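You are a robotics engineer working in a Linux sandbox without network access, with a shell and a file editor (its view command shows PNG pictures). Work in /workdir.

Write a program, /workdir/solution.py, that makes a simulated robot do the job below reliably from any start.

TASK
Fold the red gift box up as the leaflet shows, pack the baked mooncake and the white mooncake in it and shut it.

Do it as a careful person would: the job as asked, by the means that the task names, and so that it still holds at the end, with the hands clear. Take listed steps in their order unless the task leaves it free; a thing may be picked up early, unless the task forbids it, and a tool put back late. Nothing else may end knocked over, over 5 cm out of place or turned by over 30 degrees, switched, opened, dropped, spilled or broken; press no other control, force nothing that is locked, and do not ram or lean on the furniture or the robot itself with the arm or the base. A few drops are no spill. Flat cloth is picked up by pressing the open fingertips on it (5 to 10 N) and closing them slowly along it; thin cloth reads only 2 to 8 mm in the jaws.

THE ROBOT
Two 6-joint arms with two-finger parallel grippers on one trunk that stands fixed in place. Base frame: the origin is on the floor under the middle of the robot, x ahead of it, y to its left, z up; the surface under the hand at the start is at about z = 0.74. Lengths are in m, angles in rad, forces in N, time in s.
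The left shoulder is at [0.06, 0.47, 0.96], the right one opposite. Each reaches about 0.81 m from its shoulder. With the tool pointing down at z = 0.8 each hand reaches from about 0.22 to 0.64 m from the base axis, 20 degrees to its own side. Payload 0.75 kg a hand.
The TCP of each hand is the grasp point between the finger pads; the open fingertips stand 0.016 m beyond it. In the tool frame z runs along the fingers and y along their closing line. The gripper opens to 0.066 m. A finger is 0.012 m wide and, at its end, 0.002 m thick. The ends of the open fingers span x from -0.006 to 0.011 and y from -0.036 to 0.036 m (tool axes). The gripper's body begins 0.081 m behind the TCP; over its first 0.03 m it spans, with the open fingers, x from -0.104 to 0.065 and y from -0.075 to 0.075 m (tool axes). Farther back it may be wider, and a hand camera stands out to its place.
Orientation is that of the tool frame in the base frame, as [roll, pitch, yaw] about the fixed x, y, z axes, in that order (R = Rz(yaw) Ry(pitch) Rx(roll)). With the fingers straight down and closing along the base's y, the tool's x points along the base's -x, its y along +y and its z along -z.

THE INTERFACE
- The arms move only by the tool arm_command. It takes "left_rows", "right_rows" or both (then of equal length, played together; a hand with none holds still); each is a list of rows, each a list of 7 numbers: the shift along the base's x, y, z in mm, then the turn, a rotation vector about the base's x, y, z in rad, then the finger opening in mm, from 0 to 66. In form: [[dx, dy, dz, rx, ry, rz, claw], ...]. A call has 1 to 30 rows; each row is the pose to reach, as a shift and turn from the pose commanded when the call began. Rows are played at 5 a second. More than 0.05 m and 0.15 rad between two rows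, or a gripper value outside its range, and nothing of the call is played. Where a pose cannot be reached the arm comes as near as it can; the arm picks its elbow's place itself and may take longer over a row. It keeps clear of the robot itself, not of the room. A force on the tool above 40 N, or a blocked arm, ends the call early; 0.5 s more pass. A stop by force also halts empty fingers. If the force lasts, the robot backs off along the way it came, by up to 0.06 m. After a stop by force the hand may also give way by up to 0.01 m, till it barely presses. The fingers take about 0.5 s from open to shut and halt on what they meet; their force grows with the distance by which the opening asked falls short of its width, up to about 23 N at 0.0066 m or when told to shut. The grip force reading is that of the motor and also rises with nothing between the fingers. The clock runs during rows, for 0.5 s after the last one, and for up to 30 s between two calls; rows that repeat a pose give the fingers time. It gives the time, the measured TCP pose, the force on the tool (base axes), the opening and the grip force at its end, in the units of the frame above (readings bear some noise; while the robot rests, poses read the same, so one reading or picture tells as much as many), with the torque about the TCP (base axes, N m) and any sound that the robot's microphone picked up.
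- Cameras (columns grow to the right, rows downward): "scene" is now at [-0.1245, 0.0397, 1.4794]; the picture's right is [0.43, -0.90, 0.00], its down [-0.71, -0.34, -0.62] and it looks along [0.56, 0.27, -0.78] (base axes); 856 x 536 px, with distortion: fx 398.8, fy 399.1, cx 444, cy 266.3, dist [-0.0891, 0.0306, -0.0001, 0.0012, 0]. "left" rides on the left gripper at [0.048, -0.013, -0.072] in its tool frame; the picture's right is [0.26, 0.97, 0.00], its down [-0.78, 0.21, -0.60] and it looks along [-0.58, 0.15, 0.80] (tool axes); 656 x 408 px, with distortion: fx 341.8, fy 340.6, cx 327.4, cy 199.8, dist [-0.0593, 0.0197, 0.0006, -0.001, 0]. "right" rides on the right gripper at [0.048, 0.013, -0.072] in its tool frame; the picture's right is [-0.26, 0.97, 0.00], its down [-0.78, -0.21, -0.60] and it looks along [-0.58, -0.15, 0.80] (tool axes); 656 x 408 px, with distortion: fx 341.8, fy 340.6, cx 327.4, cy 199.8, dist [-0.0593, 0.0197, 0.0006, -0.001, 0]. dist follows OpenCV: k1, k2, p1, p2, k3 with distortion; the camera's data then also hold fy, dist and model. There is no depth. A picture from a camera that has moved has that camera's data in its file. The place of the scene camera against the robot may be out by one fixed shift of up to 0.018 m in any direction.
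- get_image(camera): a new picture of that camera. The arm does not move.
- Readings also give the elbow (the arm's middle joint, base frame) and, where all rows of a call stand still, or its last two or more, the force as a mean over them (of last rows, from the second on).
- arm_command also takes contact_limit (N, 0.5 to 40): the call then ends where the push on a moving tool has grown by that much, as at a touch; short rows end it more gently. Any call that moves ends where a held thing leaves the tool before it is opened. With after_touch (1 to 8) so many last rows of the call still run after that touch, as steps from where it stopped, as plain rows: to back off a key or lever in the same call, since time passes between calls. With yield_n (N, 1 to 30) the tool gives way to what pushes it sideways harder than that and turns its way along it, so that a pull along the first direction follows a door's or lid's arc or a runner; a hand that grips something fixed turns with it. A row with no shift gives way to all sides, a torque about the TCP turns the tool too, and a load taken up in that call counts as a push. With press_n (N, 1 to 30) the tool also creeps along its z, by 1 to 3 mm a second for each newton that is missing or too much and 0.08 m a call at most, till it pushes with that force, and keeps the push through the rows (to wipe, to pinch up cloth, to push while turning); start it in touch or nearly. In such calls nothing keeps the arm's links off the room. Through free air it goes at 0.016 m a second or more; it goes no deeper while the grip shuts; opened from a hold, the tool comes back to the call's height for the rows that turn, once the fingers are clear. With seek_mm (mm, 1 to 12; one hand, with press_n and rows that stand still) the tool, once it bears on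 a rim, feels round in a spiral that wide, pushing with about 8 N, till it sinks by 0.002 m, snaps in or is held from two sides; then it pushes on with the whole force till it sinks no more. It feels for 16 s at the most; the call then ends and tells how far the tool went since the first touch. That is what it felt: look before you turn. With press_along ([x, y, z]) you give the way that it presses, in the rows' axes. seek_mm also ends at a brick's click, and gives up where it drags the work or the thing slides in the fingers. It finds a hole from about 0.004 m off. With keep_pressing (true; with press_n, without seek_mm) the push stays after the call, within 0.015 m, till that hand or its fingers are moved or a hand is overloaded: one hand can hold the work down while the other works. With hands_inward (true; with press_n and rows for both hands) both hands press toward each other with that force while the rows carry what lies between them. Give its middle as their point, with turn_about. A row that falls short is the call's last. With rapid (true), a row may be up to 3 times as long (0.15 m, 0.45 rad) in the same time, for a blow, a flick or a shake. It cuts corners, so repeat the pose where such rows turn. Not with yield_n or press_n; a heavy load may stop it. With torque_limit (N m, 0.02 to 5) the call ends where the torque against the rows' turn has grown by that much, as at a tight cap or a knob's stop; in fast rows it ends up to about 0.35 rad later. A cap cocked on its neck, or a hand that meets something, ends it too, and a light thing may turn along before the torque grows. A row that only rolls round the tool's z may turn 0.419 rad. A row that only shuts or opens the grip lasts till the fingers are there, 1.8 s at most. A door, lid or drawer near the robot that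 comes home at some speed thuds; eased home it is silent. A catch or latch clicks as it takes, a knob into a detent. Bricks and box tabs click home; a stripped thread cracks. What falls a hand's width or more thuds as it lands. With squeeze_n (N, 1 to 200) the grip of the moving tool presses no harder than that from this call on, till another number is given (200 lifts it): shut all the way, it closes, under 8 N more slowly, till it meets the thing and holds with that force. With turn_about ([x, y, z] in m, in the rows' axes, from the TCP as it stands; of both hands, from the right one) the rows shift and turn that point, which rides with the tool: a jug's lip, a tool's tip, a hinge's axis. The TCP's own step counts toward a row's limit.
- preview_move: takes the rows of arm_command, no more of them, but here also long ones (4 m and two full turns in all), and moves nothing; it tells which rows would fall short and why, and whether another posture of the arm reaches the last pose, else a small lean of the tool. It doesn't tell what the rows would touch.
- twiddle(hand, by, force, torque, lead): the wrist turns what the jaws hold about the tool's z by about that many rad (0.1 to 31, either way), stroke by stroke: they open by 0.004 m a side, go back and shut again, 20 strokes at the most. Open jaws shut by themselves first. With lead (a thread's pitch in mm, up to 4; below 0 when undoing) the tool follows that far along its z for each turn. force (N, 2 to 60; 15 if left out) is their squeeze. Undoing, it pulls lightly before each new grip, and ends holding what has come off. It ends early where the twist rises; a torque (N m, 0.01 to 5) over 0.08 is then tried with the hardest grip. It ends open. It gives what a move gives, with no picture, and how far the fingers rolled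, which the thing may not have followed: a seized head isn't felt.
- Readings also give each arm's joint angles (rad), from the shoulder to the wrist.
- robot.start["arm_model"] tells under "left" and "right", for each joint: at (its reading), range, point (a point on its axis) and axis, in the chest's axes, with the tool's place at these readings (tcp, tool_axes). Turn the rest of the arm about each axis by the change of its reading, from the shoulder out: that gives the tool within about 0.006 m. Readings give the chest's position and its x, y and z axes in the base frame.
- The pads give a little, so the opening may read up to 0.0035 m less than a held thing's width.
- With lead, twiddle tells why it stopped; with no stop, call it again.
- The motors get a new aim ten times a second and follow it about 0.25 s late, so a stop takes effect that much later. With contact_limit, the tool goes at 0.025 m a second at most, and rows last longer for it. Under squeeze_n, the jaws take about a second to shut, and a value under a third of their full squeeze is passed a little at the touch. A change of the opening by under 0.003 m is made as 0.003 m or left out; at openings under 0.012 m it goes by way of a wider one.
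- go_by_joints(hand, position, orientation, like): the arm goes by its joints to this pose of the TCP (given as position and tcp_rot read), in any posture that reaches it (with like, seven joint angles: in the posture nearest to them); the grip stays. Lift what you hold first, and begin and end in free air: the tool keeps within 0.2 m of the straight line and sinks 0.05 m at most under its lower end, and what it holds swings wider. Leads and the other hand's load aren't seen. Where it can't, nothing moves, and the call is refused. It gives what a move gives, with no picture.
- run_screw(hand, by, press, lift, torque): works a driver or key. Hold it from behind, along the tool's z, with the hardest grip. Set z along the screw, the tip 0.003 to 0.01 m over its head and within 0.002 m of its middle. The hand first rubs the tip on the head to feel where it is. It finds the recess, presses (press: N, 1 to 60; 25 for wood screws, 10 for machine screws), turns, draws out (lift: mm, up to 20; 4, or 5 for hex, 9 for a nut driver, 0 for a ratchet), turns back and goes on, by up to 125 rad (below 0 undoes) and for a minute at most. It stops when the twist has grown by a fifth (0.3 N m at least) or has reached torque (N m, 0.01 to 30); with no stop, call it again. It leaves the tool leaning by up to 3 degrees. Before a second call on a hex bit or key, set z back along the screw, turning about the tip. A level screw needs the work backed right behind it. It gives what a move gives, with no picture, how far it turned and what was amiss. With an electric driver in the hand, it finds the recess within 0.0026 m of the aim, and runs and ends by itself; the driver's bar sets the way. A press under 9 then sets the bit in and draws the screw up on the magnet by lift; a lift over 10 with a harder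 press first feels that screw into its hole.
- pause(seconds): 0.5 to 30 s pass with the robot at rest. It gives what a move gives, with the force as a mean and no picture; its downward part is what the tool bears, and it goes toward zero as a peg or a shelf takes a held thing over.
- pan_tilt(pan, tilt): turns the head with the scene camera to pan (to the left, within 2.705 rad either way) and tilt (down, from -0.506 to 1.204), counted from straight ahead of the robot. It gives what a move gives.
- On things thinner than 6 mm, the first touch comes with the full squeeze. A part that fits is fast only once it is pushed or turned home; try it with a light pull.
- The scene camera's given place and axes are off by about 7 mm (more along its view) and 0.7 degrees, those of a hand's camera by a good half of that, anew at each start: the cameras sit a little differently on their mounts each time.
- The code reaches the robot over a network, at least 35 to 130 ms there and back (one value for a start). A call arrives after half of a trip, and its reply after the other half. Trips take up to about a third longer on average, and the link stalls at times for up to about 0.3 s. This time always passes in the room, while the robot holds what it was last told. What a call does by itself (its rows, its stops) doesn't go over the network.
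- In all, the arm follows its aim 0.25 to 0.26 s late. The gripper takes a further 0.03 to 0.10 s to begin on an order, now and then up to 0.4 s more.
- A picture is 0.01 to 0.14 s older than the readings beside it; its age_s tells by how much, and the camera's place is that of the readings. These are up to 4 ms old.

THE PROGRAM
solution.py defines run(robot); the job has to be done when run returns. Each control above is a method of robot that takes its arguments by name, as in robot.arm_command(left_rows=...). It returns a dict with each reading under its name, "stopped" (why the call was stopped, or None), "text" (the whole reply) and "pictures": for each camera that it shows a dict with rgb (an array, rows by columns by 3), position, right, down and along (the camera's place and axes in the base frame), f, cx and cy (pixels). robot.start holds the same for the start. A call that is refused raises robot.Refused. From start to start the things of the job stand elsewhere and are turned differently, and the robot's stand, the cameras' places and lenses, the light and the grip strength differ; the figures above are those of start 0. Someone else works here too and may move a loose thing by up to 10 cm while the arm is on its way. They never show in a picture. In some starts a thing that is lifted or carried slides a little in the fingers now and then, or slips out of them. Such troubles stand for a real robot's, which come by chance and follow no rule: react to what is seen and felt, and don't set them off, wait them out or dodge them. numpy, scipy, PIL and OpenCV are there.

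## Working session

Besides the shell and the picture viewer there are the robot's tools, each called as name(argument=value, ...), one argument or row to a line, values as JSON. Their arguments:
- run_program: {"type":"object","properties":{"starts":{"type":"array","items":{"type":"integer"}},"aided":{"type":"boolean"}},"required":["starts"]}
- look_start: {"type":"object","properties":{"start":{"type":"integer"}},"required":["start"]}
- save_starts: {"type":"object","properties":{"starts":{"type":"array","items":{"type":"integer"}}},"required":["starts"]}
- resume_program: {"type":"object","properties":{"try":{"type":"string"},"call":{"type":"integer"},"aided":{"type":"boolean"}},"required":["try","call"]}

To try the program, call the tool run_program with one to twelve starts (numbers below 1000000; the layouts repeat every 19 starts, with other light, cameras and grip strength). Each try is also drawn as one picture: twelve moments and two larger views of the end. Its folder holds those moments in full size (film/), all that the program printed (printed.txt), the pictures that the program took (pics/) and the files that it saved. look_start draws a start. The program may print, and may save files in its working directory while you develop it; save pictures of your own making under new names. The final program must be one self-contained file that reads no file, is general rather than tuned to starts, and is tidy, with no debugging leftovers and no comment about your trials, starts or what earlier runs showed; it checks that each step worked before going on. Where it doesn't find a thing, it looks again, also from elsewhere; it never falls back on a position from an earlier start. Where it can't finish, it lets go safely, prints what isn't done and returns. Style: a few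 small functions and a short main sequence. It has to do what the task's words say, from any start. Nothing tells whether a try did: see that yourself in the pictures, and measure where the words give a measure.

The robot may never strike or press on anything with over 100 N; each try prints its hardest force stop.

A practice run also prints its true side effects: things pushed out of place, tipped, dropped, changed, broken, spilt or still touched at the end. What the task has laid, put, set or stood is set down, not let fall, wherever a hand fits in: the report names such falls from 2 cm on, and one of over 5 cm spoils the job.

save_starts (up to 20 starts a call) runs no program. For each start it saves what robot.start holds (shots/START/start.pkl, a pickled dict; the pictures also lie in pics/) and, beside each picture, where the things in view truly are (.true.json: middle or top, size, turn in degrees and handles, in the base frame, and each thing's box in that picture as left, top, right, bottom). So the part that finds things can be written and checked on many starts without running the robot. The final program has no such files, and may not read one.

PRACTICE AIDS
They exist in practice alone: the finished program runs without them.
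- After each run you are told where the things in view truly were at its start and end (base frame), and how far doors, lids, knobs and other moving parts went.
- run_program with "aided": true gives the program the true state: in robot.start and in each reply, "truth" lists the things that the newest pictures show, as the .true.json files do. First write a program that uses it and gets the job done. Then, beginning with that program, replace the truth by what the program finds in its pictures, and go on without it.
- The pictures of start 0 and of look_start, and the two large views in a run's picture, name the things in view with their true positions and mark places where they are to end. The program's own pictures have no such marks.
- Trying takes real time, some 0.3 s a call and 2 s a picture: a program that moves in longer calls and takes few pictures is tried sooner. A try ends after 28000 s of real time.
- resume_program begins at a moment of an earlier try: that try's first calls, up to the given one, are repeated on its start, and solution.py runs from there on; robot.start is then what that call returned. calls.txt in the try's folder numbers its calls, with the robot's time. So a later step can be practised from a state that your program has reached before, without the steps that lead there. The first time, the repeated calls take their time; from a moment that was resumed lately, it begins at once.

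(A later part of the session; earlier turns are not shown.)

run_program(
  starts=[81,19,20,41,14,15,17,18],
  aided=true,
)

```text
start 81: the program ran to its end; ended at 1867 s after 910 calls; force stops 0; side effects: none; picture: runs/113_start81/film.png
truly, at the start (base frame, m): red gift box middle [0.353, 0.338, 0.741], turned -92.0 degrees; baked mooncake middle [0.35, 0.093, 0.755], turned -165.0 degrees; red gift box inside top [0.354, 0.338, 0.743], turned -92.0 degrees; white mooncake middle [0.372, -0.035, 0.755], turned -83.0 degrees; red gift box right front ear middle [0.272, 0.234, 0.741], turned to -0.0 degrees (shut 90.0, open 0.0); red gift box right side middle [0.349, 0.231, 0.741], turned to -0.0 degrees (shut 90.0, open 0.0); red gift box left side middle [0.356, 0.446, 0.741], turned to -0.0 degrees (shut 90.0, open 0.0); red gift box front wall middle [0.275, 0.341, 0.741], turned to -0.0 degrees (shut 90.0, open 0.0); red gift box back wall middle [0.43, 0.336, 0.741], turned to -0.0 degrees (shut 90.0, open 0.0); red gift box right back ear middle [0.426, 0.229, 0.741], turned to 0.0 degrees (shut 90.0, open 0.0); red gift box left front ear middle [0.279, 0.448, 0.741], turned to -0.0 degrees (shut 90.0, open 0.0); red gift box left back ear middle [0.433, 0.443, 0.741], turned to 0.0 degrees (shut 90.0, open 0.0); red gift box wall top middle [0.247, 0.342, 0.741], turned to -0.0 degrees (shut 90.0, open 0.0); red gift box inner wall middle [0.218, 0.343, 0.741], turned to -0.0 degrees (shut 90.0, open 0.0); red gift box lid middle [0.502, 0.334, 0.741], turned to -0.0 degrees (shut 90.0, open 0.0); red gift box left lid wing middle [0.507, 0.428, 0.741], turned to 0.0 degrees (shut 90.0, open 0.0)
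truly, at the end (base frame, m): red gift box middle [0.391, -0.071, 0.741], turned -1.0 degrees; red gift box wall top middle [0.39, -0.12, 0.793], turned to 84.7 degrees (shut 90.0, open 0.0); red gift box front wall middle [0.39, -0.123, 0.767], turned to 89.5 degrees (shut 90.0, open 0.0); red gift box inner wall middle [0.39, -0.116, 0.768], turned to 94.5 degrees (shut 90.0, open 0.0); red gift box lid flap middle [0.39, -0.112, 0.771], turned to 86.8 degrees (shut 90.0, open 0.0); red gift box left lid wing middle [0.315, -0.066, 0.775], turned to 94.4 degrees (shut 90.0, open 0.0); red gift box left side middle [0.309, -0.07, 0.767], turned to 90.4 degrees (shut 90.0, open 0.0); red gift box right front ear middle [0.442, -0.121, 0.767], turned to 89.6 degrees (shut 90.0, open 0.0); red gift box lid middle [0.391, -0.064, 0.792], turned to 92.9 degrees (shut 90.0, open 0.0); red gift box left back ear middle [0.339, -0.022, 0.767], turned to 89.5 degrees (shut 90.0, open 0.0); red gift box right lid wing middle [0.466, -0.068, 0.775], turned to 95.7 degrees (shut 90.0, open 0.0); red gift box right side middle [0.472, -0.073, 0.767], turned to 90.5 degrees (shut 90.0, open 0.0); red gift box back wall middle [0.391, -0.019, 0.767], turned to 87.6 degrees (shut 90.0, open 0.0); red gift box right back ear middle [0.444, -0.024, 0.767], turned to 89.5 degrees (shut 90.0, open 0.0); altar set leaflet middle [0.591, -0.08, 0.873], turned 90.0 degrees; gift box leaflet middle [0.598, 0.68, 0.873], turned -90.0 degrees
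truly, parts that move: red gift box right front ear turns from 90 (shut) to 0 (open) degrees: -0 at the start, -77 to 167 on the way, 89.6 at the end; red gift box right side turns from 90 (shut) to 0 (open) degrees: -0 at the start, -0 to 160.5 on the way, 90.5 at the end; red gift box left side turns from 90 (shut) to 0 (open) degrees: -0 at the start, -0 to 159.8 on the way, 90.4 at the end; red gift box front wall turns from 90 (shut) to 0 (open) degrees: -0 at the start, -0.2 to 90.6 on the way, 89.5 at the end; red gift box back wall turns from 90 (shut) to 0 (open) degrees: -0 at the start, -0.2 to 90.5 on the way, 87.6 at the end; red gift box right back ear turns from 90 (shut) to 0 (open) degrees: 0 at the start, -74.2 to 165.6 on the way, 89.5 at the end; red gift box left front ear turns from 90 (shut) to 0 (open) degrees: -0 at the start, -74.8 to 166.6 on the way, 89.6 at the end; red gift box left back ear turns from 90 (shut) to 0 (open) degrees: 0 at the start, -74.7 to 164.2 on the way, 89.5 at the end
TROUBLE lay_out () injected in lay_out/slide/turn_box/drag/skim |  box [305. 313. 742.] -95 t0
TROUBLE lift_edge ('top',) injected in lift_edge/prise/inspect/tour/travel | top=8 box [344. 157. 742.] -2 t0
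TROUBLE crease ('side-',) injected in crease/sweep/settle | bear+=-40 fear+=-41 side+=92 side-=14 top=8 box [378.  44. 741.] 0 t0
TROUBLE lift_edge ('wing-',) injected in lift_edge/prise/settle | wing+=8 box [389. 155. 742.] 0 t0
TROUBLE crease ('wing-',) injected in crease/sweep/station/drag/haul/settle | wing-=14 box [394. -74. 742.] 0 t0
TROUBLE raise_back () injected in raise_back/stand_back | back=45 flap=49 box [389. -72. 743.] -1 t2
shut back=90 flap=84 lid=90 | back=87.6 lid=92.9 flap=86.8 wing+=95.7 wing-=94.4 bear+=89.5 front=89.5 tab [-44.1, 1.15]

start 19: the program ran to its end; ended at 2180 s after 1054 calls; force stops 0; side effects: white mooncake was dropped, not set down; white mooncake was let fall 6 cm into its place; picture: runs/113_start19/film.png
truly, at the start (base frame, m): red gift box middle [0.414, 0.255, 0.741], turned 141.0 degrees; baked mooncake middle [0.396, -0.024, 0.755], turned 17.0 degrees; red gift box inside top [0.413, 0.254, 0.743], turned 141.0 degrees; white mooncake middle [0.411, -0.13, 0.755], turned -55.0 degrees; red gift box back wall middle [0.366, 0.195, 0.741], turned to -0.0 degrees (shut 90.0, open 0.0); red gift box right back ear middle [0.283, 0.262, 0.741], turned to 0.0 degrees (shut 90.0, open 0.0); red gift box right side middle [0.331, 0.322, 0.741], turned to -0.0 degrees (shut 90.0, open 0.0); red gift box right lid wing middle [0.246, 0.196, 0.741], turned to 0.0 degrees (shut 90.0, open 0.0); red gift box lid middle [0.321, 0.139, 0.741], turned to -0.0 degrees (shut 90.0, open 0.0); red gift box front wall middle [0.463, 0.315, 0.741], turned to -0.0 degrees (shut 90.0, open 0.0); red gift box right front ear middle [0.38, 0.383, 0.741], turned to -0.0 degrees (shut 90.0, open 0.0); red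 gift box lid flap middle [0.279, 0.086, 0.741], turned to -0.0 degrees (shut 90.0, open 0.0); red gift box left back ear middle [0.45, 0.128, 0.741], turned to 0.0 degrees (shut 90.0, open 0.0); red gift box wall top middle [0.481, 0.338, 0.741], turned to -0.0 degrees (shut 90.0, open 0.0); red gift box left side middle [0.498, 0.188, 0.741], turned to -0.0 degrees (shut 90.0, open 0.0); red gift box left lid wing middle [0.393, 0.078, 0.741], turned to 0.0 degrees (shut 90.0, open 0.0)
truly, at the end (base frame, m): red gift box middle [0.397, -0.073, 0.741], turned 5.0 degrees; red gift box wall top middle [0.402, -0.121, 0.793], turned to 88.4 degrees (shut 90.0, open 0.0); red gift box front wall middle [0.402, -0.125, 0.767], turned to 89.4 degrees (shut 90.0, open 0.0); red gift box inner wall middle [0.402, -0.118, 0.768], turned to 90.8 degrees (shut 90.0, open 0.0); red gift box lid flap middle [0.401, -0.113, 0.768], turned to 85.0 degrees (shut 90.0, open 0.0); red gift box left side middle [0.317, -0.081, 0.767], turned to 90.5 degrees (shut 90.0, open 0.0); red gift box left lid wing middle [0.321, -0.075, 0.773], turned to 93.4 degrees (shut 90.0, open 0.0); red gift box lid middle [0.397, -0.066, 0.791], turned to 94.7 degrees (shut 90.0, open 0.0); red gift box left back ear middle [0.34, -0.03, 0.767], turned to 89.5 degrees (shut 90.0, open 0.0); red gift box back wall middle [0.393, -0.021, 0.767], turned to 87.7 degrees (shut 90.0, open 0.0); red gift box right lid wing middle [0.472, -0.061, 0.773], turned to 97.0 degrees (shut 90.0, open 0.0); red gift box right side middle [0.479, -0.065, 0.767], turned to 89.9 degrees (shut 90.0, open 0.0); red gift box right back ear middle [0.446, -0.02, 0.767], turned to 89.5 degrees (shut 90.0, open 0.0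); altar set leaflet middle [0.606, -0.132, 0.873], turned 86.0 degrees; gift box leaflet middle [0.592, 0.629, 0.873], turned -90.0 degrees
truly, parts that move: red gift box back wall turns from 90 (shut) to 0 (open) degrees: -0 at the start, -0.2 to 90.5 on the way, 87.7 at the end; red gift box right back ear turns from 90 (shut) to 0 (open) degrees: 0 at the start, -73.9 to 167.7 on the way, 89.5 at the end; red gift box right side turns from 90 (shut) to 0 (open) degrees: -0 at the start, -0 to 160.4 on the way, 89.9 at the end; red gift box right lid wing turns from 90 (shut) to 0 (open) degrees: 0 at the start, 0 to 172 on the way, 97 at the end; red gift box lid turns from 90 (shut) to 0 (open) degrees: -0 at the start, -0.4 to 94.7 on the way, 94.7 at the end; red gift box front wall turns from 90 (shut) to 0 (open) degrees: -0 at the start, -0.8 to 90.5 on the way, 89.4 at the end; red gift box right front ear turns from 90 (shut) to 0 (open) degrees: -0 at the start, -76.5 to 160.9 on the way, 89.6 at the end; red gift box lid flap turns from 90 (shut) to 0 (open) degrees: -0 at the start, -0 to 117.3 on the way, 85 at the end
TROUBLE get_bearings () injected in get_bearings/survey/calibrate/tour/travel |  box [414. 255. 741.] 141 t0
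TROUBLE lay_out () injected in lay_out/slide/turn_box/shove/skim |  box [399. 279. 741.] 125 t0
TROUBLE lay_out () injected in lay_out/slide/drag/skim/rise |  box [355.  50. 741.] 0 t0
TROUBLE crease ('side-',) injected in crease/lift_edge/prise/station/slide/drag/skim | bear+=-40 fear+=-41 side+=92 top=9 box [360
TROUBLE fold_ear ('fear+',) injected in fold_ear/turn_ear | bear+=-40 bear-=-38 fear+=61 fear-=-38 side+=83 side-=91 top=9 box [34
TROUBLE fold_ear ('fear+',) cannot make out the box's fear+ | bear+=-36 bear-=-38 fear+=24 fear-=-38 side+=82 side-=91 top=9 box [
TROUBLE fold_ear ('fear+',) cannot make out the box's fear+ | bear+=-36 bear-=-38 fear+=24 fear-=-38 side+=82 side-=91 top=9 box [
TROUBLE fold_ear ('bear+',) injected in fold_ear/turn_ear/rise | bear+=93 bear-=-38 fear+=89 fear-=-38 side+=88 side-=91 top=8 box
TROUBLE crease ('front',) injected in crease/sweep/inspect/tour/travel | bear+=96 bear-=91 fear+=89 fear-=92 front=41 side+=89 sid
TROUBLE lift_edge ('flap',) injected in lift_edge/prise | flap=6 wing+=18 wing-=15 box [407. 157. 742.] 0 t0
TROUBLE pack_cake ('white',) the cake has slipped from the fingers | back=42 bear+=96 bear-=90 flap=52 front=89 side+=90 side-=90 
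shut back=90 flap=84 lid=92 | back=87.7 lid=94.7 flap=85.0 wing+=97.0 wing-=93.4 bear-=89.5 front=89.4 tab [-44.07, 0.72]

start 20: the program ran to its end; ended at 1744 s after 846 calls; force stops 0; side effects: none; picture: runs/113_start20/film.png
truly, at the start (base frame, m): red gift box middle [0.438, 0.278, 0.741], turned -101.0 degrees; baked mooncake middle [0.492, 0.054, 0.755], turned 72.0 degrees; red gift box inside top [0.44, 0.277, 0.743], turned -101.0 degrees; white mooncake middle [0.375, 0.058, 0.755], turned -150.0 degrees; red gift box left front ear middle [0.383, 0.398, 0.741], turned to -0.0 degrees (shut 90.0, open 0.0); red gift box left side middle [0.459, 0.383, 0.741], turned to -0.0 degrees (shut 90.0, open 0.0); red gift box front wall middle [0.362, 0.293, 0.741], turned to -0.0 degrees (shut 90.0, open 0.0); red gift box wall top middle [0.334, 0.298, 0.741], turned to -0.0 degrees (shut 90.0, open 0.0); red gift box inner wall middle [0.306, 0.304, 0.741], turned to -0.0 degrees (shut 90.0, open 0.0); red gift box left back ear middle [0.534, 0.368, 0.741], turned to 0.0 degrees (shut 90.0, open 0.0); red gift box back wall middle [0.514, 0.263, 0.741], turned to -0.0 degrees (shut 90.0, open 0.0); red gift box right front ear middle [0.341, 0.188, 0.741], turned to -0.0 degrees (shut 90.0, open 0.0); red gift box right side middle [0.417, 0.172, 0.741], turned to -0.0 degrees (shut 90.0, open 0.0); red gift box left lid wing middle [0.605, 0.341, 0.741], turned to 0.0 degrees (shut 90.0, open 0.0); red gift box lid middle [0.585, 0.249, 0.741], turned to -0.0 degrees (shut 90.0, open 0.0); red gift box right back ear middle [0.493, 0.158, 0.741], turned to 0.0 degrees (shut 90.0, open 0.0)
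truly, at the end (base frame, m): red gift box middle [0.404, -0.072, 0.741], turned 2.0 degrees; red gift box wall top middle [0.406, -0.12, 0.793], turned to 85.2 degrees (shut 90.0, open 0.0); red gift box front wall middle [0.406, -0.124, 0.767], turned to 89.5 degrees (shut 90.0, open 0.0); red gift box inner wall middle [0.406, -0.116, 0.768], turned to 93.9 degrees (shut 90.0, open 0.0); red gift box lid flap middle [0.405, -0.112, 0.768], turned to 85.1 degrees (shut 90.0, open 0.0); red gift box left side middle [0.323, -0.074, 0.767], turned to 90.2 degrees (shut 90.0, open 0.0); red gift box left lid wing middle [0.327, -0.069, 0.773], turned to 90.6 degrees (shut 90.0, open 0.0); red gift box lid middle [0.404, -0.065, 0.791], turned to 94.6 degrees (shut 90.0, open 0.0); red gift box right front ear middle [0.457, -0.119, 0.766], turned to 89.6 degrees (shut 90.0, open 0.0); red gift box back wall middle [0.403, -0.019, 0.767], turned to 87.7 degrees (shut 90.0, open 0.0); red gift box right lid wing middle [0.479, -0.064, 0.773], turned to 97.4 degrees (shut 90.0, open 0.0); red gift box right side middle [0.485, -0.069, 0.767], turned to 91.4 degrees (shut 90.0, open 0.0); red gift box right back ear middle [0.455, -0.022, 0.766], turned to 89.5 degrees (shut 90.0, open 0.0); gift box leaflet middle [0.58, 0.666, 0.873], turned -94.0 degrees
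truly, parts that move: red gift box left front ear turns from 90 (shut) to 0 (open) degrees: -0 at the start, -71.7 to 167.8 on the way, 89.6 at the end; red gift box left side turns from 90 (shut) to 0 (open) degrees: -0 at the start, -0 to 158.9 on the way, 90.2 at the end; red gift box front wall turns from 90 (shut) to 0 (open) degrees: -0 at the start, -0.4 to 90.6 on the way, 89.5 at the end; red gift box wall top turns from 90 (shut) to 0 (open) degrees: -0 at the start, -0.1 to 97.6 on the way, 85.2 at the end; red gift box inner wall turns from 90 (shut) to 0 (open) degrees: -0 at the start, -1.4 to 109.6 on the way, 93.9 at the end; red gift box left back ear turns from 90 (shut) to 0 (open) degrees: 0 at the start, -71.7 to 161.5 on the way, 89.5 at the end; red gift box back wall turns from 90 (shut) to 0 (open) degrees: -0 at the start, -0.3 to 90.5 on the way, 87.7 at the end; red gift box right front ear turns from 90 (shut) to 0 (open) degrees: -0 at the start, -76.2 to 167.1 on the way, 89.6 at the end
TROUBLE lay_out () the cake has slipped from the fingers |  box [438. 278. 741.] -101 t0
TROUBLE crease ('side+',) injected in crease/sweep/insist | bear+=-34 fear+=-34 side+=149 top=10 box [405.  57. 741.] -3 t0
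TROUBLE fold_ear ('fear+',) injected in fold_ear/turn_ear | bear+=-40 bear-=-38 fear+=166 fear-=-38 side+=90 side-=92 top=10 box [
TROUBLE shut_lid () injected in shut_lid/lower_lid/push_lid/hold/travel | back=42 box [403. -71. 741.] 1 t0
shut back=90 flap=84 lid=92 | back=87.7 lid=94.6 flap=85.1 wing+=97.4 wing-=90.6 front=89.5 tab [-44.0, 1.09]

start 41: the program ran to its end; ended at 1717 s after 845 calls; force stops 0; side effects: none; picture: runs/113_start41/film.png
truly, at the start (base frame, m): red gift box middle [0.429, 0.227, 0.741], turned -102.0 degrees; baked mooncake middle [0.336, 0.006, 0.755], turned 37.0 degrees; red gift box inside top [0.431, 0.227, 0.743], turned -102.0 degrees; white mooncake middle [0.435, -0.06, 0.755], turned 73.0 degrees; red gift box left side middle [0.451, 0.332, 0.741], turned to -0.0 degrees (shut 90.0, open 0.0); red gift box left back ear middle [0.526, 0.316, 0.741], turned to 0.0 degrees (shut 90.0, open 0.0); red gift box left front ear middle [0.375, 0.347, 0.741], turned to -0.0 degrees (shut 90.0, open 0.0); red gift box back wall middle [0.505, 0.211, 0.741], turned to -0.0 degrees (shut 90.0, open 0.0); red gift box front wall middle [0.353, 0.243, 0.741], turned to -0.0 degrees (shut 90.0, open 0.0); red gift box left lid wing middle [0.597, 0.289, 0.741], turned to 0.0 degrees (shut 90.0, open 0.0); red gift box wall top middle [0.325, 0.248, 0.741], turned to -0.0 degrees (shut 90.0, open 0.0); red gift box inner wall middle [0.297, 0.254, 0.741], turned to -0.0 degrees (shut 90.0, open 0.0); red gift box lid middle [0.575, 0.197, 0.741], turned to -0.0 degrees (shut 90.0, open 0.0); gift box leaflet middle [0.628, 0.58, 0.873], turned -92.0 degrees; red gift box right side middle [0.407, 0.122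, 0.741], turned to -0.0 degrees (shut 90.0, open 0.0); red gift box right back ear middle [0.482, 0.107, 0.741], turned to 0.0 degrees (shut 90.0, open 0.0)
truly, at the end (base frame, m): red gift box middle [0.399, -0.076, 0.741], turned 0.0 degrees; red gift box wall top middle [0.399, -0.125, 0.792], turned to 90.8 degrees (shut 90.0, open 0.0); red gift box front wall middle [0.399, -0.128, 0.767], turned to 89.4 degrees (shut 90.0, open 0.0); red gift box inner wall middle [0.399, -0.121, 0.767], turned to 88.4 degrees (shut 90.0, open 0.0); red gift box lid flap middle [0.399, -0.116, 0.77], turned to 86.4 degrees (shut 90.0, open 0.0); red gift box left side middle [0.318, -0.076, 0.767], turned to 90.6 degrees (shut 90.0, open 0.0); red gift box left lid wing middle [0.322, -0.071, 0.774], turned to 90.8 degrees (shut 90.0, open 0.0); red gift box lid middle [0.399, -0.069, 0.792], turned to 93.3 degrees (shut 90.0, open 0.0); red gift box right front ear middle [0.451, -0.124, 0.767], turned to 89.6 degrees (shut 90.0, open 0.0); red gift box right lid wing middle [0.474, -0.071, 0.774], turned to 97.2 degrees (shut 90.0, open 0.0); red gift box back wall middle [0.399, -0.023, 0.767], turned to 87.6 degrees (shut 90.0, open 0.0); red gift box right side middle [0.48, -0.076, 0.767], turned to 90.9 degrees (shut 90.0, open 0.0); red gift box right back ear middle [0.451, -0.028, 0.767], turned to 89.5 degrees (shut 90.0, open 0.0); altar set leaflet middle [0.641, -0.18, 0.873], turned 90.0 degrees; gift box leaflet middle [0.628, 0.58, 0.873], turned -92.0 degrees
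truly, parts that move: red gift box left side turns from 90 (shut) to 0 (open) degrees: -0 at the start, -0 to 159.1 on the way, 90.6 at the end; red gift box left back ear turns from 90 (shut) to 0 (open) degrees: 0 at the start, -72.4 to 165.6 on the way, 89.5 at the end; red gift box left front ear turns from 90 (shut) to 0 (open) degrees: -0 at the start, -72.4 to 165.9 on the way, 89.6 at the end; red gift box back wall turns from 90 (shut) to 0 (open) degrees: -0 at the start, -0.1 to 90.6 on the way, 87.6 at the end; red gift box front wall turns from 90 (shut) to 0 (open) degrees: -0 at the start, -0.2 to 90.6 on the way, 89.4 at the end; red gift box left lid wing turns from 90 (shut) to 0 (open) degrees: 0 at the start, 0 to 163.8 on the way, 90.8 at the end; red gift box wall top turns from 90 (shut) to 0 (open) degrees: -0 at the start, -0 to 97.9 on the way, 90.8 at the end; red gift box inner wall turns from 90 (shut) to 0 (open) degrees: -0 at the start, -1.5 to 110 on the way, 88.4 at the end
TROUBLE get_bearings () injected in get_bearings/survey/calibrate/tour/travel |  box [429. 227. 741.] -102 t0
TROUBLE lay_out () injected in lay_out/slide/drag/skim |  box [391.  46. 741.] -1 t0
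TROUBLE crease ('front',) injected in crease/sweep/rise | bear+=93 bear-=90 fear+=93 fear-=92 front=14 side+=90 side-=84 top=10 bo
TROUBLE crease ('wing+',) injected in crease/sweep/settle | flap=14 wing+=9 wing-=14 box [414. -63. 742.] 1 t0
TROUBLE shut_lid () injected in shut_lid/lower_lid/push_lid/hold/travel | back=44 box [400. -75. 741.] -1 t0
shut back=90 flap=84 lid=91 | back=87.6 lid=93.3 flap=86.4 wing+=97.2 wing-=90.8 front=89.4 tab [-44.06, 0.44]

start 14: the program ran to its end; ended at 1619 s after 838 calls; force stops 0; side effects: none; picture: runs/113_start14/film.png
truly, at the start (base frame, m): red gift box middle [0.4, 0.252, 0.741], turned -85.0 degrees; baked mooncake middle [0.474, 0.043, 0.755], turned 11.0 degrees; red gift box inside top [0.402, 0.253, 0.743], turned -85.0 degrees; white mooncake middle [0.444, -0.14, 0.755], turned -34.0 degrees; red gift box front wall middle [0.323, 0.245, 0.741], turned to -0.0 degrees (shut 90.0, open 0.0); red gift box left side middle [0.39, 0.359, 0.741], turned to -0.0 degrees (shut 90.0, open 0.0); red gift box left front ear middle [0.313, 0.352, 0.741], turned to -0.0 degrees (shut 90.0, open 0.0); red gift box wall top middle [0.295, 0.242, 0.741], turned to -0.0 degrees (shut 90.0, open 0.0); red gift box inner wall middle [0.266, 0.24, 0.741], turned to -0.0 degrees (shut 90.0, open 0.0); red gift box back wall middle [0.477, 0.26, 0.741], turned to -0.0 degrees (shut 90.0, open 0.0); red gift box left back ear middle [0.466, 0.366, 0.741], turned to 0.0 degrees (shut 90.0, open 0.0); red gift box right side middle [0.411, 0.146, 0.741], turned to -0.0 degrees (shut 90.0, open 0.0); red gift box right front ear middle [0.333, 0.138, 0.741], turned to -0.0 degrees (shut 90.0, open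 0.0); red gift box lid middle [0.549, 0.267, 0.741], turned to -0.0 degrees (shut 90.0, open 0.0); red gift box right back ear middle [0.487, 0.153, 0.741], turned to 0.0 degrees (shut 90.0, open 0.0); red gift box left lid wing middle [0.542, 0.361, 0.741], turned to 0.0 degrees (shut 90.0, open 0.0)
truly, at the end (base frame, m): red gift box middle [0.399, -0.08, 0.741], turned 0.0 degrees; baked mooncake middle [0.371, -0.074, 0.758], turned 11.0 degrees; red gift box inside top [0.399, -0.078, 0.743], turned 0.0 degrees; white mooncake middle [0.429, -0.076, 0.758], turned -35.0 degrees; red gift box wall top middle [0.399, -0.129, 0.793], turned to 89.2 degrees (shut 90.0, open 0.0); red gift box front wall middle [0.399, -0.132, 0.767], turned to 89.4 degrees (shut 90.0, open 0.0); red gift box inner wall middle [0.399, -0.125, 0.767], turned to 90.0 degrees (shut 90.0, open 0.0); red gift box left side middle [0.318, -0.08, 0.767], turned to 90.0 degrees (shut 90.0, open 0.0); red gift box left lid wing middle [0.323, 0.001, 0.832], turned to 91.8 degrees (shut 90.0, open 0.0); red gift box left back ear middle [0.346, -0.032, 0.767], turned to 90.6 degrees (shut 90.0, open 0.0); red gift box lid flap middle [0.399, 0.017, 0.888], turned to 47.9 degrees (shut 90.0, open 0.0); red gift box right side middle [0.48, -0.08, 0.767], turned to 91.3 degrees (shut 90.0, open 0.0); red gift box lid middle [0.399, 0.017, 0.825], turned to 26.0 degrees (shut 90.0, open 0.0); red gift box back wall middle [0.399, -0.012, 0.761], turned to 49.1 degrees (shut 90.0, open 0.0); red gift box right back ear middle [0.452, -0.033, 0.766], turned to 92.3 degrees (shut 90.0, open 0.0); red gift box right lid wing middle [0.474, 0.001, 0.832], turned to 96.8 degrees (shut 90.0, open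 0.0)
truly, parts that move: red gift box front wall turns from 90 (shut) to 0 (open) degrees: -0 at the start, -0.2 to 90.5 on the way, 89.4 at the end; red gift box left side turns from 90 (shut) to 0 (open) degrees: -0 at the start, -0 to 159.8 on the way, 90 at the end; red gift box left front ear turns from 90 (shut) to 0 (open) degrees: -0 at the start, -74.5 to 166.7 on the way, 89.6 at the end; red gift box wall top turns from 90 (shut) to 0 (open) degrees: -0 at the start, -0 to 96.7 on the way, 89.2 at the end; red gift box inner wall turns from 90 (shut) to 0 (open) degrees: -0 at the start, -1.1 to 109.9 on the way, 90 at the end; red gift box back wall turns from 90 (shut) to 0 (open) degrees: -0 at the start, -0.1 to 90.5 on the way, 49.1 at the end; red gift box left back ear turns from 90 (shut) to 0 (open) degrees: 0 at the start, -74.5 to 166.4 on the way, 90.6 at the end; red gift box right side turns from 90 (shut) to 0 (open) degrees: -0 at the start, -0 to 160.5 on the way, 91.3 at the end
TROUBLE lay_out () injected in lay_out/clear_table/carry_cake/convey/settle |  box [400. 252. 741.] -85 t0
TROUBLE lift_edge ('top',) injected in lift_edge/prise/station/slide/drag/skim/rise |  box [388. 145. 742.] 2 t0
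TROUBLE crease ('side-',) injected in crease/sweep/settle | bear+=-41 fear+=-41 side+=91 side-=14 top=9 box [390.  55. 741.] 4 t0
TROUBLE raise_back () injected in raise_back/lift_lid/hold |  box [399. -73. 741.] 1 t0
TROUBLE shut_lid () injected in shut_lid/lower_lid/tuck_flap | back=90 flap=47 lid=51 box [399. -69. 741.] 0 t0
TROUBLE shut_lid () cannot find the box | back=49 flap=48 lid=26 box [399. -80. 741.] 0 t0
TROUBLE shut_lid () cannot find the box | back=49 flap=48 lid=26 box [399. -80. 741.] 0 t0
TROUBLE shut_lid () cannot find the box | back=49 flap=48 lid=26 box [399. -80. 741.] 0 t0
TROUBLE shut_lid () cannot find the box | back=49 flap=48 lid=26 box [399. -80. 741.] 0 t0
TROUBLE shut_lid () cannot find the box | back=49 flap=48 lid=26 box [399. -80. 741.] 0 t0
Not done (cannot find the box): shut_lid

start 15: the program ran to its end; ended at 1777 s after 850 calls; force stops 0; side effects: none; picture: runs/113_start15/film.png
truly, at the start (base frame, m): red gift box middle [0.422, 0.168, 0.741], turned -74.0 degrees; baked mooncake middle [0.483, -0.116, 0.755], turned 177.0 degrees; red gift box inside top [0.423, 0.168, 0.743], turned -74.0 degrees; white mooncake middle [0.385, -0.075, 0.755], turned 59.0 degrees; red gift box right front ear middle [0.377, 0.043, 0.741], turned to -0.0 degrees (shut 90.0, open 0.0); red gift box left side middle [0.391, 0.271, 0.741], turned to -0.0 degrees (shut 90.0, open 0.0); red gift box left front ear middle [0.317, 0.249, 0.741], turned to -0.0 degrees (shut 90.0, open 0.0); red gift box left back ear middle [0.465, 0.292, 0.741], turned to 0.0 degrees (shut 90.0, open 0.0); red gift box right side middle [0.452, 0.065, 0.741], turned to -0.0 degrees (shut 90.0, open 0.0); red gift box front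 wall middle [0.347, 0.146, 0.741], turned to -0.0 degrees (shut 90.0, open 0.0); red gift box back wall middle [0.496, 0.19, 0.741], turned to -0.0 degrees (shut 90.0, open 0.0); red gift box wall top middle [0.32, 0.138, 0.741], turned to -0.0 degrees (shut 90.0, open 0.0); red gift box left lid wing middle [0.54, 0.301, 0.741], turned to 0.0 degrees (shut 90.0, open 0.0); red gift box inner wall middle [0.292, 0.13, 0.741], turned to -0.0 degrees (shut 90.0, open 0.0); red gift box right back ear middle [0.525, 0.087, 0.741], turned to 0.0 degrees (shut 90.0, open 0.0); red gift box lid middle [0.565, 0.21, 0.741], turned to -0.0 degrees (shut 90.0, open 0.0)
truly, at the end (base frame, m): red gift box middle [0.413, -0.068, 0.741], turned 2.0 degrees; red gift box wall top middle [0.414, -0.116, 0.793], turned to 88.9 degrees (shut 90.0, open 0.0); red gift box front wall middle [0.414, -0.12, 0.767], turned to 89.4 degrees (shut 90.0, open 0.0); red gift box inner wall middle [0.414, -0.113, 0.767], turned to 90.3 degrees (shut 90.0, open 0.0); red gift box lid flap middle [0.414, -0.108, 0.768], turned to 85.2 degrees (shut 90.0, open 0.0); red gift box left side middle [0.331, -0.071, 0.767], turned to 90.2 degrees (shut 90.0, open 0.0); red gift box left lid wing middle [0.336, -0.065, 0.773], turned to 91.0 degrees (shut 90.0, open 0.0); red gift box lid middle [0.412, -0.061, 0.791], turned to 94.5 degrees (shut 90.0, open 0.0); red gift box right front ear middle [0.466, -0.115, 0.767], turned to 89.6 degrees (shut 90.0, open 0.0); red gift box right lid wing middle [0.488, -0.06, 0.773], turned to 94.2 degrees (shut 90.0, open 0.0); red gift box back wall middle [0.411, -0.015, 0.767], turned to 87.7 degrees (shut 90.0, open 0.0); red gift box right side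 middle [0.494, -0.065, 0.767], turned to 90.3 degrees (shut 90.0, open 0.0); red gift box right back ear middle [0.464, -0.018, 0.767], turned to 89.5 degrees (shut 90.0, open 0.0); altar set leaflet middle [0.691, -0.23, 0.873], turned 90.0 degrees; gift box leaflet middle [0.694, 0.522, 0.873], turned -90.0 degrees
truly, parts that move: red gift box right front ear turns from 90 (shut) to 0 (open) degrees: -0 at the start, -70.4 to 167.4 on the way, 89.6 at the end; red gift box left side turns from 90 (shut) to 0 (open) degrees: -0 at the start, -0 to 159 on the way, 90.2 at the end; red gift box left front ear turns from 90 (shut) to 0 (open) degrees: -0 at the start, -72 to 164.8 on the way, 89.6 at the end; red gift box left back ear turns from 90 (shut) to 0 (open) degrees: 0 at the start, -71.9 to 162.5 on the way, 89.5 at the end; red gift box right side turns from 90 (shut) to 0 (open) degrees: -0 at the start, -0 to 158.5 on the way, 90.3 at the end; red gift box front wall turns from 90 (shut) to 0 (open) degrees: -0 at the start, -0.2 to 90.6 on the way, 89.4 at the end; red gift box back wall turns from 90 (shut) to 0 (open) degrees: -0 at the start, -0.4 to 90.5 on the way, 87.7 at the end; red gift box wall top turns from 90 (shut) to 0 (open) degrees: -0 at the start, -0.1 to 98.3 on the way, 88.9 at the end
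TROUBLE lay_out () injected in lay_out/slide/turn_box/shove/skim/rise |  box [374. 150. 742.] -54 t0
TROUBLE crease ('side+',) injected in crease/lift_edge/prise | side+=14 top=9 box [402. 157. 742.] -2 t0
TROUBLE fold_ear ('fear+',) injected in fold_ear/turn_ear | bear+=-34 bear-=-38 fear+=61 fear-=-38 side+=82 side-=92 top=9 box [41
TROUBLE fold_ear ('bear-',) injected in fold_ear/hold/travel | bear+=93 bear-=-38 fear+=94 fear-=92 side+=89 side-=87 box [437.  -
TROUBLE lock_front () injected in lock_front/pinch_wall | bear+=93 bear-=91 fear+=90 fear-=90 front=90 inner=108 side+=90 side-=90
TROUBLE lift_edge ('wing-',) injected in lift_edge/prise | wing+=19 box [405. 162. 742.] 2 t0
TROUBLE pack_cake ('baked',) injected in pack_cake/carry_cake/reach_for_cake/look_at_cake/travel | back=43 box [413. -68. 741.] 2 
shut back=90 flap=84 lid=92 | back=87.7 lid=94.5 flap=85.2 wing+=94.2 wing-=91.0 front=89.4 tab [-44.06, 0.66]

start 17: the program ran to its end; ended at 1637 s after 785 calls; force stops 0; side effects: none; picture: runs/113_start17/film.png
truly, at the start (base frame, m): red gift box middle [0.415, 0.246, 0.741], turned 156.0 degrees; baked mooncake middle [0.45, -0.065, 0.755], turned -84.0 degrees; red gift box inside top [0.414, 0.244, 0.743], turned 156.0 degrees; white mooncake middle [0.45, -0.201, 0.755], turned 5.0 degrees; red gift box lid flap middle [0.327, 0.048, 0.741], turned to -0.0 degrees (shut 90.0, open 0.0); red gift box left lid wing middle [0.439, 0.069, 0.741], turned to 0.0 degrees (shut 90.0, open 0.0); red gift box lid middle [0.354, 0.11, 0.741], turned to -0.0 degrees (shut 90.0, open 0.0); red gift box right side middle [0.317, 0.29, 0.741], turned to -0.0 degrees (shut 90.0, open 0.0); red gift box right front ear middle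 [0.349, 0.36, 0.741], turned to -0.0 degrees (shut 90.0, open 0.0); red gift box front wall middle [0.447, 0.316, 0.741], turned to -0.0 degrees (shut 90.0, open 0.0); red gift box wall top middle [0.458, 0.343, 0.741], turned to -0.0 degrees (shut 90.0, open 0.0); red gift box right back ear middle [0.286, 0.219, 0.741], turned to 0.0 degrees (shut 90.0, open 0.0); red gift box inner wall middle [0.47, 0.369, 0.741], turned to -0.0 degrees (shut 90.0, open 0.0); red gift box back wall middle [0.383, 0.175, 0.741], turned to -0.0 degrees (shut 90.0, open 0.0); red gift box right lid wing middle [0.267, 0.146, 0.741], turned to 0.0 degrees (shut 90.0, open 0.0); altar set leaflet middle [0.641, -0.18, 0.873], turned 90.0 degrees
truly, at the end (base frame, m): red gift box middle [0.408, -0.065, 0.741], turned 1.0 degrees; red gift box wall top middle [0.409, -0.113, 0.793], turned to 86.2 degrees (shut 90.0, open 0.0); red gift box front wall middle [0.409, -0.117, 0.767], turned to 89.4 degrees (shut 90.0, open 0.0); red gift box inner wall middle [0.408, -0.11, 0.768], turned to 93.0 degrees (shut 90.0, open 0.0); red gift box lid flap middle [0.408, -0.105, 0.769], turned to 85.7 degrees (shut 90.0, open 0.0); red gift box left side middle [0.327, -0.066, 0.767], turned to 90.5 degrees (shut 90.0, open 0.0); red gift box left lid wing middle [0.332, -0.06, 0.774], turned to 93.3 degrees (shut 90.0, open 0.0); red gift box lid middle [0.408, -0.058, 0.791], turned to 94.1 degrees (shut 90.0, open 0.0); red gift box right front ear middle [0.461, -0.113, 0.767], turned to 89.6 degrees (shut 90.0, open 0.0); red gift box right lid wing middle [0.483, -0.059, 0.774], turned to 96.9 degrees (shut 90.0, open 0.0); red gift box back wall middle [0.407, -0.012, 0.767], turned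 to 87.6 degrees (shut 90.0, open 0.0); red gift box right side middle [0.489, -0.064, 0.767], turned to 90.5 degrees (shut 90.0, open 0.0); red gift box right back ear middle [0.46, -0.016, 0.767], turned to 89.5 degrees (shut 90.0, open 0.0); altar set leaflet middle [0.641, -0.18, 0.873], turned 90.0 degrees; gift box leaflet middle [0.649, 0.58, 0.873], turned -90.0 degrees
truly, parts that move: red gift box lid flap turns from 90 (shut) to 0 (open) degrees: -0 at the start, -0.1 to 114.2 on the way, 85.7 at the end; red gift box left lid wing turns from 90 (shut) to 0 (open) degrees: 0 at the start, 0 to 166.7 on the way, 93.3 at the end; red gift box lid turns from 90 (shut) to 0 (open) degrees: -0 at the start, -0.5 to 94.1 on the way, 94.1 at the end; red gift box right side turns from 90 (shut) to 0 (open) degrees: -0 at the start, -0 to 160.4 on the way, 90.5 at the end; red gift box right front ear turns from 90 (shut) to 0 (open) degrees: -0 at the start, -76.4 to 168.4 on the way, 89.6 at the end; red gift box front wall turns from 90 (shut) to 0 (open) degrees: -0 at the start, -0.2 to 90.6 on the way, 89.4 at the end; red gift box wall top turns from 90 (shut) to 0 (open) degrees: -0 at the start, -0.1 to 98.4 on the way, 86.2 at the end; red gift box right back ear turns from 90 (shut) to 0 (open) degrees: 0 at the start, -76.3 to 167.1 on the way, 89.5 at the end
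TROUBLE lay_out () injected in lay_out/slide/turn_box/shove/skim |  box [445. 222. 742.] 126 t0
TROUBLE crease ('side-',) injected in crease/lift_edge/prise/station/slide/drag/skim | bear+=-40 fear+=-40 side+=91 top=8 box [400
TROUBLE fold_ear ('bear-',) injected in fold_ear/rise | bear+=93 bear-=91 fear+=95 fear-=92 side+=87 side-=84 top=8 box [402.  42.
TROUBLE crease ('flap',) injected in crease/sweep/settle | flap=14 box [412. -61. 742.] 0 t0
shut back=90 flap=84 lid=91 | back=87.6 lid=94.1 flap=85.7 wing+=96.9 wing-=93.3 front=89.4 tab [-44.08, 0.98]

start 18: the program ran to its end; ended at 1588 s after 776 calls; force stops 1, the hardest at 40 N; side effects: none; picture: runs/113_start18/film.png
truly, at the start (base frame, m): red gift box middle [0.5, 0.284, 0.741], turned -74.0 degrees; baked mooncake middle [0.466, 0.067, 0.755], turned -120.0 degrees; red gift box inside top [0.502, 0.284, 0.743], turned -74.0 degrees; white mooncake middle [0.364, 0.069, 0.755], turned 90.0 degrees; red gift box left front ear middle [0.396, 0.365, 0.741], turned to -0.0 degrees (shut 90.0, open 0.0); red gift box left side middle [0.471, 0.387, 0.741], turned to -0.0 degrees (shut 90.0, open 0.0); red gift box front wall middle [0.426, 0.262, 0.741], turned to -0.0 degrees (shut 90.0, open 0.0); red gift box wall top middle [0.398, 0.254, 0.741], turned to -0.0 degrees (shut 90.0, open 0.0); red gift box inner wall middle [0.371, 0.246, 0.741], turned to -0.0 degrees (shut 90.0, open 0.0); red gift box left back ear middle [0.544, 0.408, 0.741], turned to 0.0 degrees (shut 90.0, open 0.0); red gift box back wall middle [0.575, 0.305, 0.741], turned to -0.0 degrees (shut 90.0, open 0.0); red gift box left lid wing middle [0.62, 0.416, 0.741], turned to 0.0 degrees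 (shut 90.0, open 0.0); red gift box right front ear middle [0.456, 0.159, 0.741], turned to -0.0 degrees (shut 90.0, open 0.0); red gift box right side middle [0.53, 0.181, 0.741], turned to -0.0 degrees (shut 90.0, open 0.0); red gift box lid middle [0.644, 0.325, 0.741], turned to -0.0 degrees (shut 90.0, open 0.0); red gift box right back ear middle [0.604, 0.202, 0.741], turned to 0.0 degrees (shut 90.0, open 0.0)
truly, at the end (base frame, m): red gift box middle [0.413, -0.069, 0.741], turned 1.0 degrees; red gift box wall top middle [0.413, -0.117, 0.793], turned to 88.5 degrees (shut 90.0, open 0.0); red gift box front wall middle [0.413, -0.121, 0.767], turned to 89.4 degrees (shut 90.0, open 0.0); red gift box inner wall middle [0.413, -0.114, 0.768], turned to 90.7 degrees (shut 90.0, open 0.0); red gift box lid flap middle [0.413, -0.109, 0.768], turned to 85.4 degrees (shut 90.0, open 0.0); red gift box left side middle [0.331, -0.07, 0.767], turned to 90.4 degrees (shut 90.0, open 0.0); red gift box left lid wing middle [0.336, -0.065, 0.773], turned to 92.1 degrees (shut 90.0, open 0.0); red gift box lid middle [0.412, -0.062, 0.791], turned to 94.3 degrees (shut 90.0, open 0.0); red gift box right front ear middle [0.465, -0.117, 0.767], turned to 89.6 degrees (shut 90.0, open 0.0); red gift box left back ear middle [0.359, -0.021, 0.767], turned to 89.5 degrees (shut 90.0, open 0.0); red gift box right lid wing middle [0.487, -0.063, 0.773], turned to 97.1 degrees (shut 90.0, open 0.0); red gift box back wall middle [0.412, -0.016, 0.767], turned to 87.7 degrees (shut 90.0, open 0.0); red gift box right side middle [0.494, -0.068, 0.767], turned to 90.4 degrees (shut 90.0, open 0.0); red gift box right back ear middle [0.465, -0.02, 0.767], turned to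 89.5 degrees (shut 90.0, open 0.0)
truly, parts that move: red gift box left front ear turns from 90 (shut) to 0 (open) degrees: -0 at the start, -73.6 to 166.8 on the way, 89.6 at the end; red gift box left side turns from 90 (shut) to 0 (open) degrees: -0 at the start, -0 to 159.5 on the way, 90.4 at the end; red gift box front wall turns from 90 (shut) to 0 (open) degrees: -0 at the start, -0.2 to 90.6 on the way, 89.4 at the end; red gift box wall top turns from 90 (shut) to 0 (open) degrees: -0 at the start, -0.1 to 98.3 on the way, 88.5 at the end; red gift box inner wall turns from 90 (shut) to 0 (open) degrees: -0 at the start, -1.4 to 110.7 on the way, 90.7 at the end; red gift box left back ear turns from 90 (shut) to 0 (open) degrees: 0 at the start, -73.5 to 164.4 on the way, 89.5 at the end; red gift box back wall turns from 90 (shut) to 0 (open) degrees: -0 at the start, -0.1 to 90.5 on the way, 87.7 at the end; red gift box left lid wing turns from 90 (shut) to 0 (open) degrees: 0 at the start, 0 to 164.5 on the way, 92.1 at the end
TROUBLE lay_out () injected in lay_out/calibrate/tour/travel |  box [417.  54. 741.] -1 t0
TROUBLE crease ('side+',) injected in crease/sweep/station/slide/drag/skim | side+=13 top=9 box [417.  54. 741.] -1 t0
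TROUBLE raise_back () the right arm does not get to its aim | back=14 flap=49 box [407. -75. 741.] 0 t0
shut back=91 flap=84 lid=91 | back=87.7 lid=94.3 flap=85.4 wing+=97.1 wing-=92.1 front=89.4 tab [-44.07, 0.71]
```

```bash
cd /workdir; sed -n '/^== 19/,/^== 20/p' runs/113_start19/log.txt | cut -c1-220; echo ------; sed -n '/^== 17/,/^== 18/p' runs/113_start18/log.txt | cut -c1-220; echo -----; sed -n '/^== 20/,$p' runs/113_start14/log.txt | cut -c1-200 | head -20
```

```text
== 19 pack_cake white t=2038 cpu 386 wall 1906
look 186 r n 183 share 0.65 mis 0.01 step [-0.7 -0.6 -0.5] [ 0.   0.  -0.1] back=42 flap=49
  plan cake (np.float64(140.58579778769902), 0) | r cost 0.80 tilt 0 az -180 cam -129
cake False 0.93 0.34
   cake white [187] [ 321.8 -182.2  740. ] seen [ 332.2 -181.8  740. ] true [ 338. -183.  755.]
cake False 0.90 0.00
   close [188] [-0.4 -0.3  0. ]
   grip 51.2 3.6 height 64.95475686895031
   STOP right stopped in row 17 (right hand): the held thing left the tool; the commanded pose is now th [array([297.8, 365.4, 931.7]), array([425.5, -66.6, 824. ])]
TROUBLE pack_cake ('white',) the cake has slipped from the fingers | back=42 bear+=96 bear-=90 flap=52 front=89 side+=90 side-=90 top=88 wing+=97 wing-=94 box [390. -73. 741.] 0 t0
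   arrive right [ 5.2  6.1 15.2] [ 0.7 -0.1  0.1] True
search ['0.67 375 -100 5', '0.62 440 5 61']
cake False 0.76 0.61
search ['0.69 380 -100 9', '0.62 445 5 61']
search ['0.71 365 -100 5', '0.59 430 -5 61']
survey [   0.7  365.  -100.     0.1] {'white': array([411.7, -84.1, 740. ])}
cake False 0.96 0.37
   cake white [190] [411.7 -84.1 742.9] seen [411.5 -78.2 742.9] true [416. -82. 758.]
look 191 r n 274 share 0.67 mis 0.01 step [-0.1 -1.5 -0.7] [ 0.  -0.   0.1] back=40 flap=48
  plan cake (np.float64(-121.03776437619419), 0) | r cost 0.48 tilt 0 az -180 cam -31
cake False 0.89 0.36
   cake white [192] [411.5 -78.2 742.9] seen [413.9 -78.7 742.9] true [416. -82. 758.]
cake False 0.88 0.00
   close [193] [ 0.2  0.3 -0. ]
   grip 50.8 5.5 height 12.0
   grip 50.8 5.2
cake False 0.90 0.33
   cake white [194] [416.9 -65.7 742.9] seen [421.4 -70.6 742.9] true [424. -75. 758.]
   packed [35.5 -2.4] back=37 box [395. -78. 741.] 4 t0
== 20 shut_lid t=2103 cpu 393 wall 1958
------
== 17 raise_back t=1316 cpu 200 wall 1232
  plan  | l cost 0.10 tilt 15 az 78 cam 91 | r cost 0.35 tilt 15 az -80 cam 100
look 127 r n 95 share 0.66 mis 0.01 step [ 1.6 -0.3 -0.8] [-0.   0.1 -0.2] flap=49
   lifted 2.3 back=44 box [409. -72. 741.] 0 t0
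look 128 r n 118 share 0.60 mis 0.10 step [ 2.6 -0.5 -1.6] [ 0.3 -0.3  0.4] back=94 flap=49 lid=16
   arrive right [ 8.9 20.6 45.9] [-0.7  1.2 -1.5] False
TROUBLE raise_back () the right arm does not get to its aim | back=14 flap=49 box [407. -75. 741.] 0 t0
   STOP left stopped in row 5 (left hand): the force on the tool passed its limit at 40 N (the readings [array([336.4,  85.7, 872.7]), array([390.6, -31.9, 892.3])]
   arrive left [-0.7 -1.7  9.4] [ 0.4 -0.2 -0.4] True
   arrive right [1.3 5.4 9.8] [-0.7  1.2 -1.5] True
search ['1.15 405 -95 4', '0.70 340 -70 -28']
cake True 0.97 0.62
cake False 0.95 0.42
survey [  1.1 405.  -95.    0.1] {'baked': array([ 449.4, -179.4,  740. ]), 'white': array([ 351.2, -178.9,  740. ])}
  plan  | l cost 0.32 tilt 47 az 90 cam 90 | r cost 0.32 tilt 58 az -90 cam 90
look 130 r n 236 share 0.72 mis 0.01 step [-0.  -0.2 -0.9] [ 0.  -0.1 -0.2] back=13 flap=48
 4 l tip [  1.5 176.8  57.9] err [ 1.   0.2 -0.8] gap 0 F [ 1.7  0.2 -4.5] | back=26 flap=49 lid=3 box [407. -75. 743.] 0 t1
 in l tip [  0.5  46.6 137.5] err [ 0.2  2.  -0.1] gap 0 F [-5.   7.6  0.5] | back=80 flap=49 lid=9 box [407. -79. 748.] 0 t7
look 131 r n 227 share 0.74 mis 0.01 step [10.2  1.7 -4.8] [ 0.1 -0.   0.1] back=37 flap=47 lid=-2
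back seen back=37 flap=47 lid=-2 | back=37 flap=49 box [405. -85. 741.] 0 t0
== 18 pack_cake baked t=1429 cpu 217 wall 1325
-----
== 20 shut_lid t=1514 cpu 218 wall 1427
  plan  | l cost 0.30 tilt 41 az 90 cam 180 | r cost 0.34 tilt 58 az -90 cam 90
look 139 r n 209 share 0.62 mis 0.01 step [-0.5 -0.1 -0. ] [-0.1 -0.1 -0.2] back=40 flap=44
 4 l tip [  1.3 171.1  73.2] err [ 1.   1.3 -1.1] gap 66 F [ 0.6  0.8 -3.9] | back=59 flap=47 lid=2 box [399. -68. 741.] 0 t0
 in l tip [ 2.9 58.8 42.8] err [ 2.6  2.5 -0.4] gap 66 F [-3.3  6.3  2.6] | back=90 flap=47 lid=50 box [399. -69. 741.] 0 t0
TROUBLE shut_lid () injected in shut_lid/lower_lid/tuck_flap | back=90 flap=47 lid=51 box [399. -69. 741.] 0 t0
   arrive left [ -1.2 -10.2   9.6] [ 0.2 -0.2  1. ] True
   arrive right [2.7 5.3 8.3] [-0.7  0.5  0.3] True
search ['0.33 415 -110 60', '0.28 405 -135 28']
search ['0.32 415 -110 60', '0.29 405 -130 28']
search ['0.33 405 -85 60', '0.27 395 -120 28']
search ['0.33 405 -120 40', '0.24 390 -110 8']
survey [  0.3 405.  -85.    1. ] {}
TROUBLE shut_lid () cannot find the box | back=49 flap=48 lid=26 box [399. -80. 741.] 0 t0
search ['0.33 405 -120 40', '0.24 390 -110 8']
search ['0.33 415 -110 60', '0.30 405 -130 28']
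search ['0.33 405 -85 60', '0.27 395 -120 28']
search ['0.31 405 -120 40', '0.23 390 -110 8']
survey [   0.3  415.  -110.     1. ] {}
TROUBLE shut_lid () cannot find the box | back=49 flap=48 lid=26 box [399. -80. 741.] 0 t0
```

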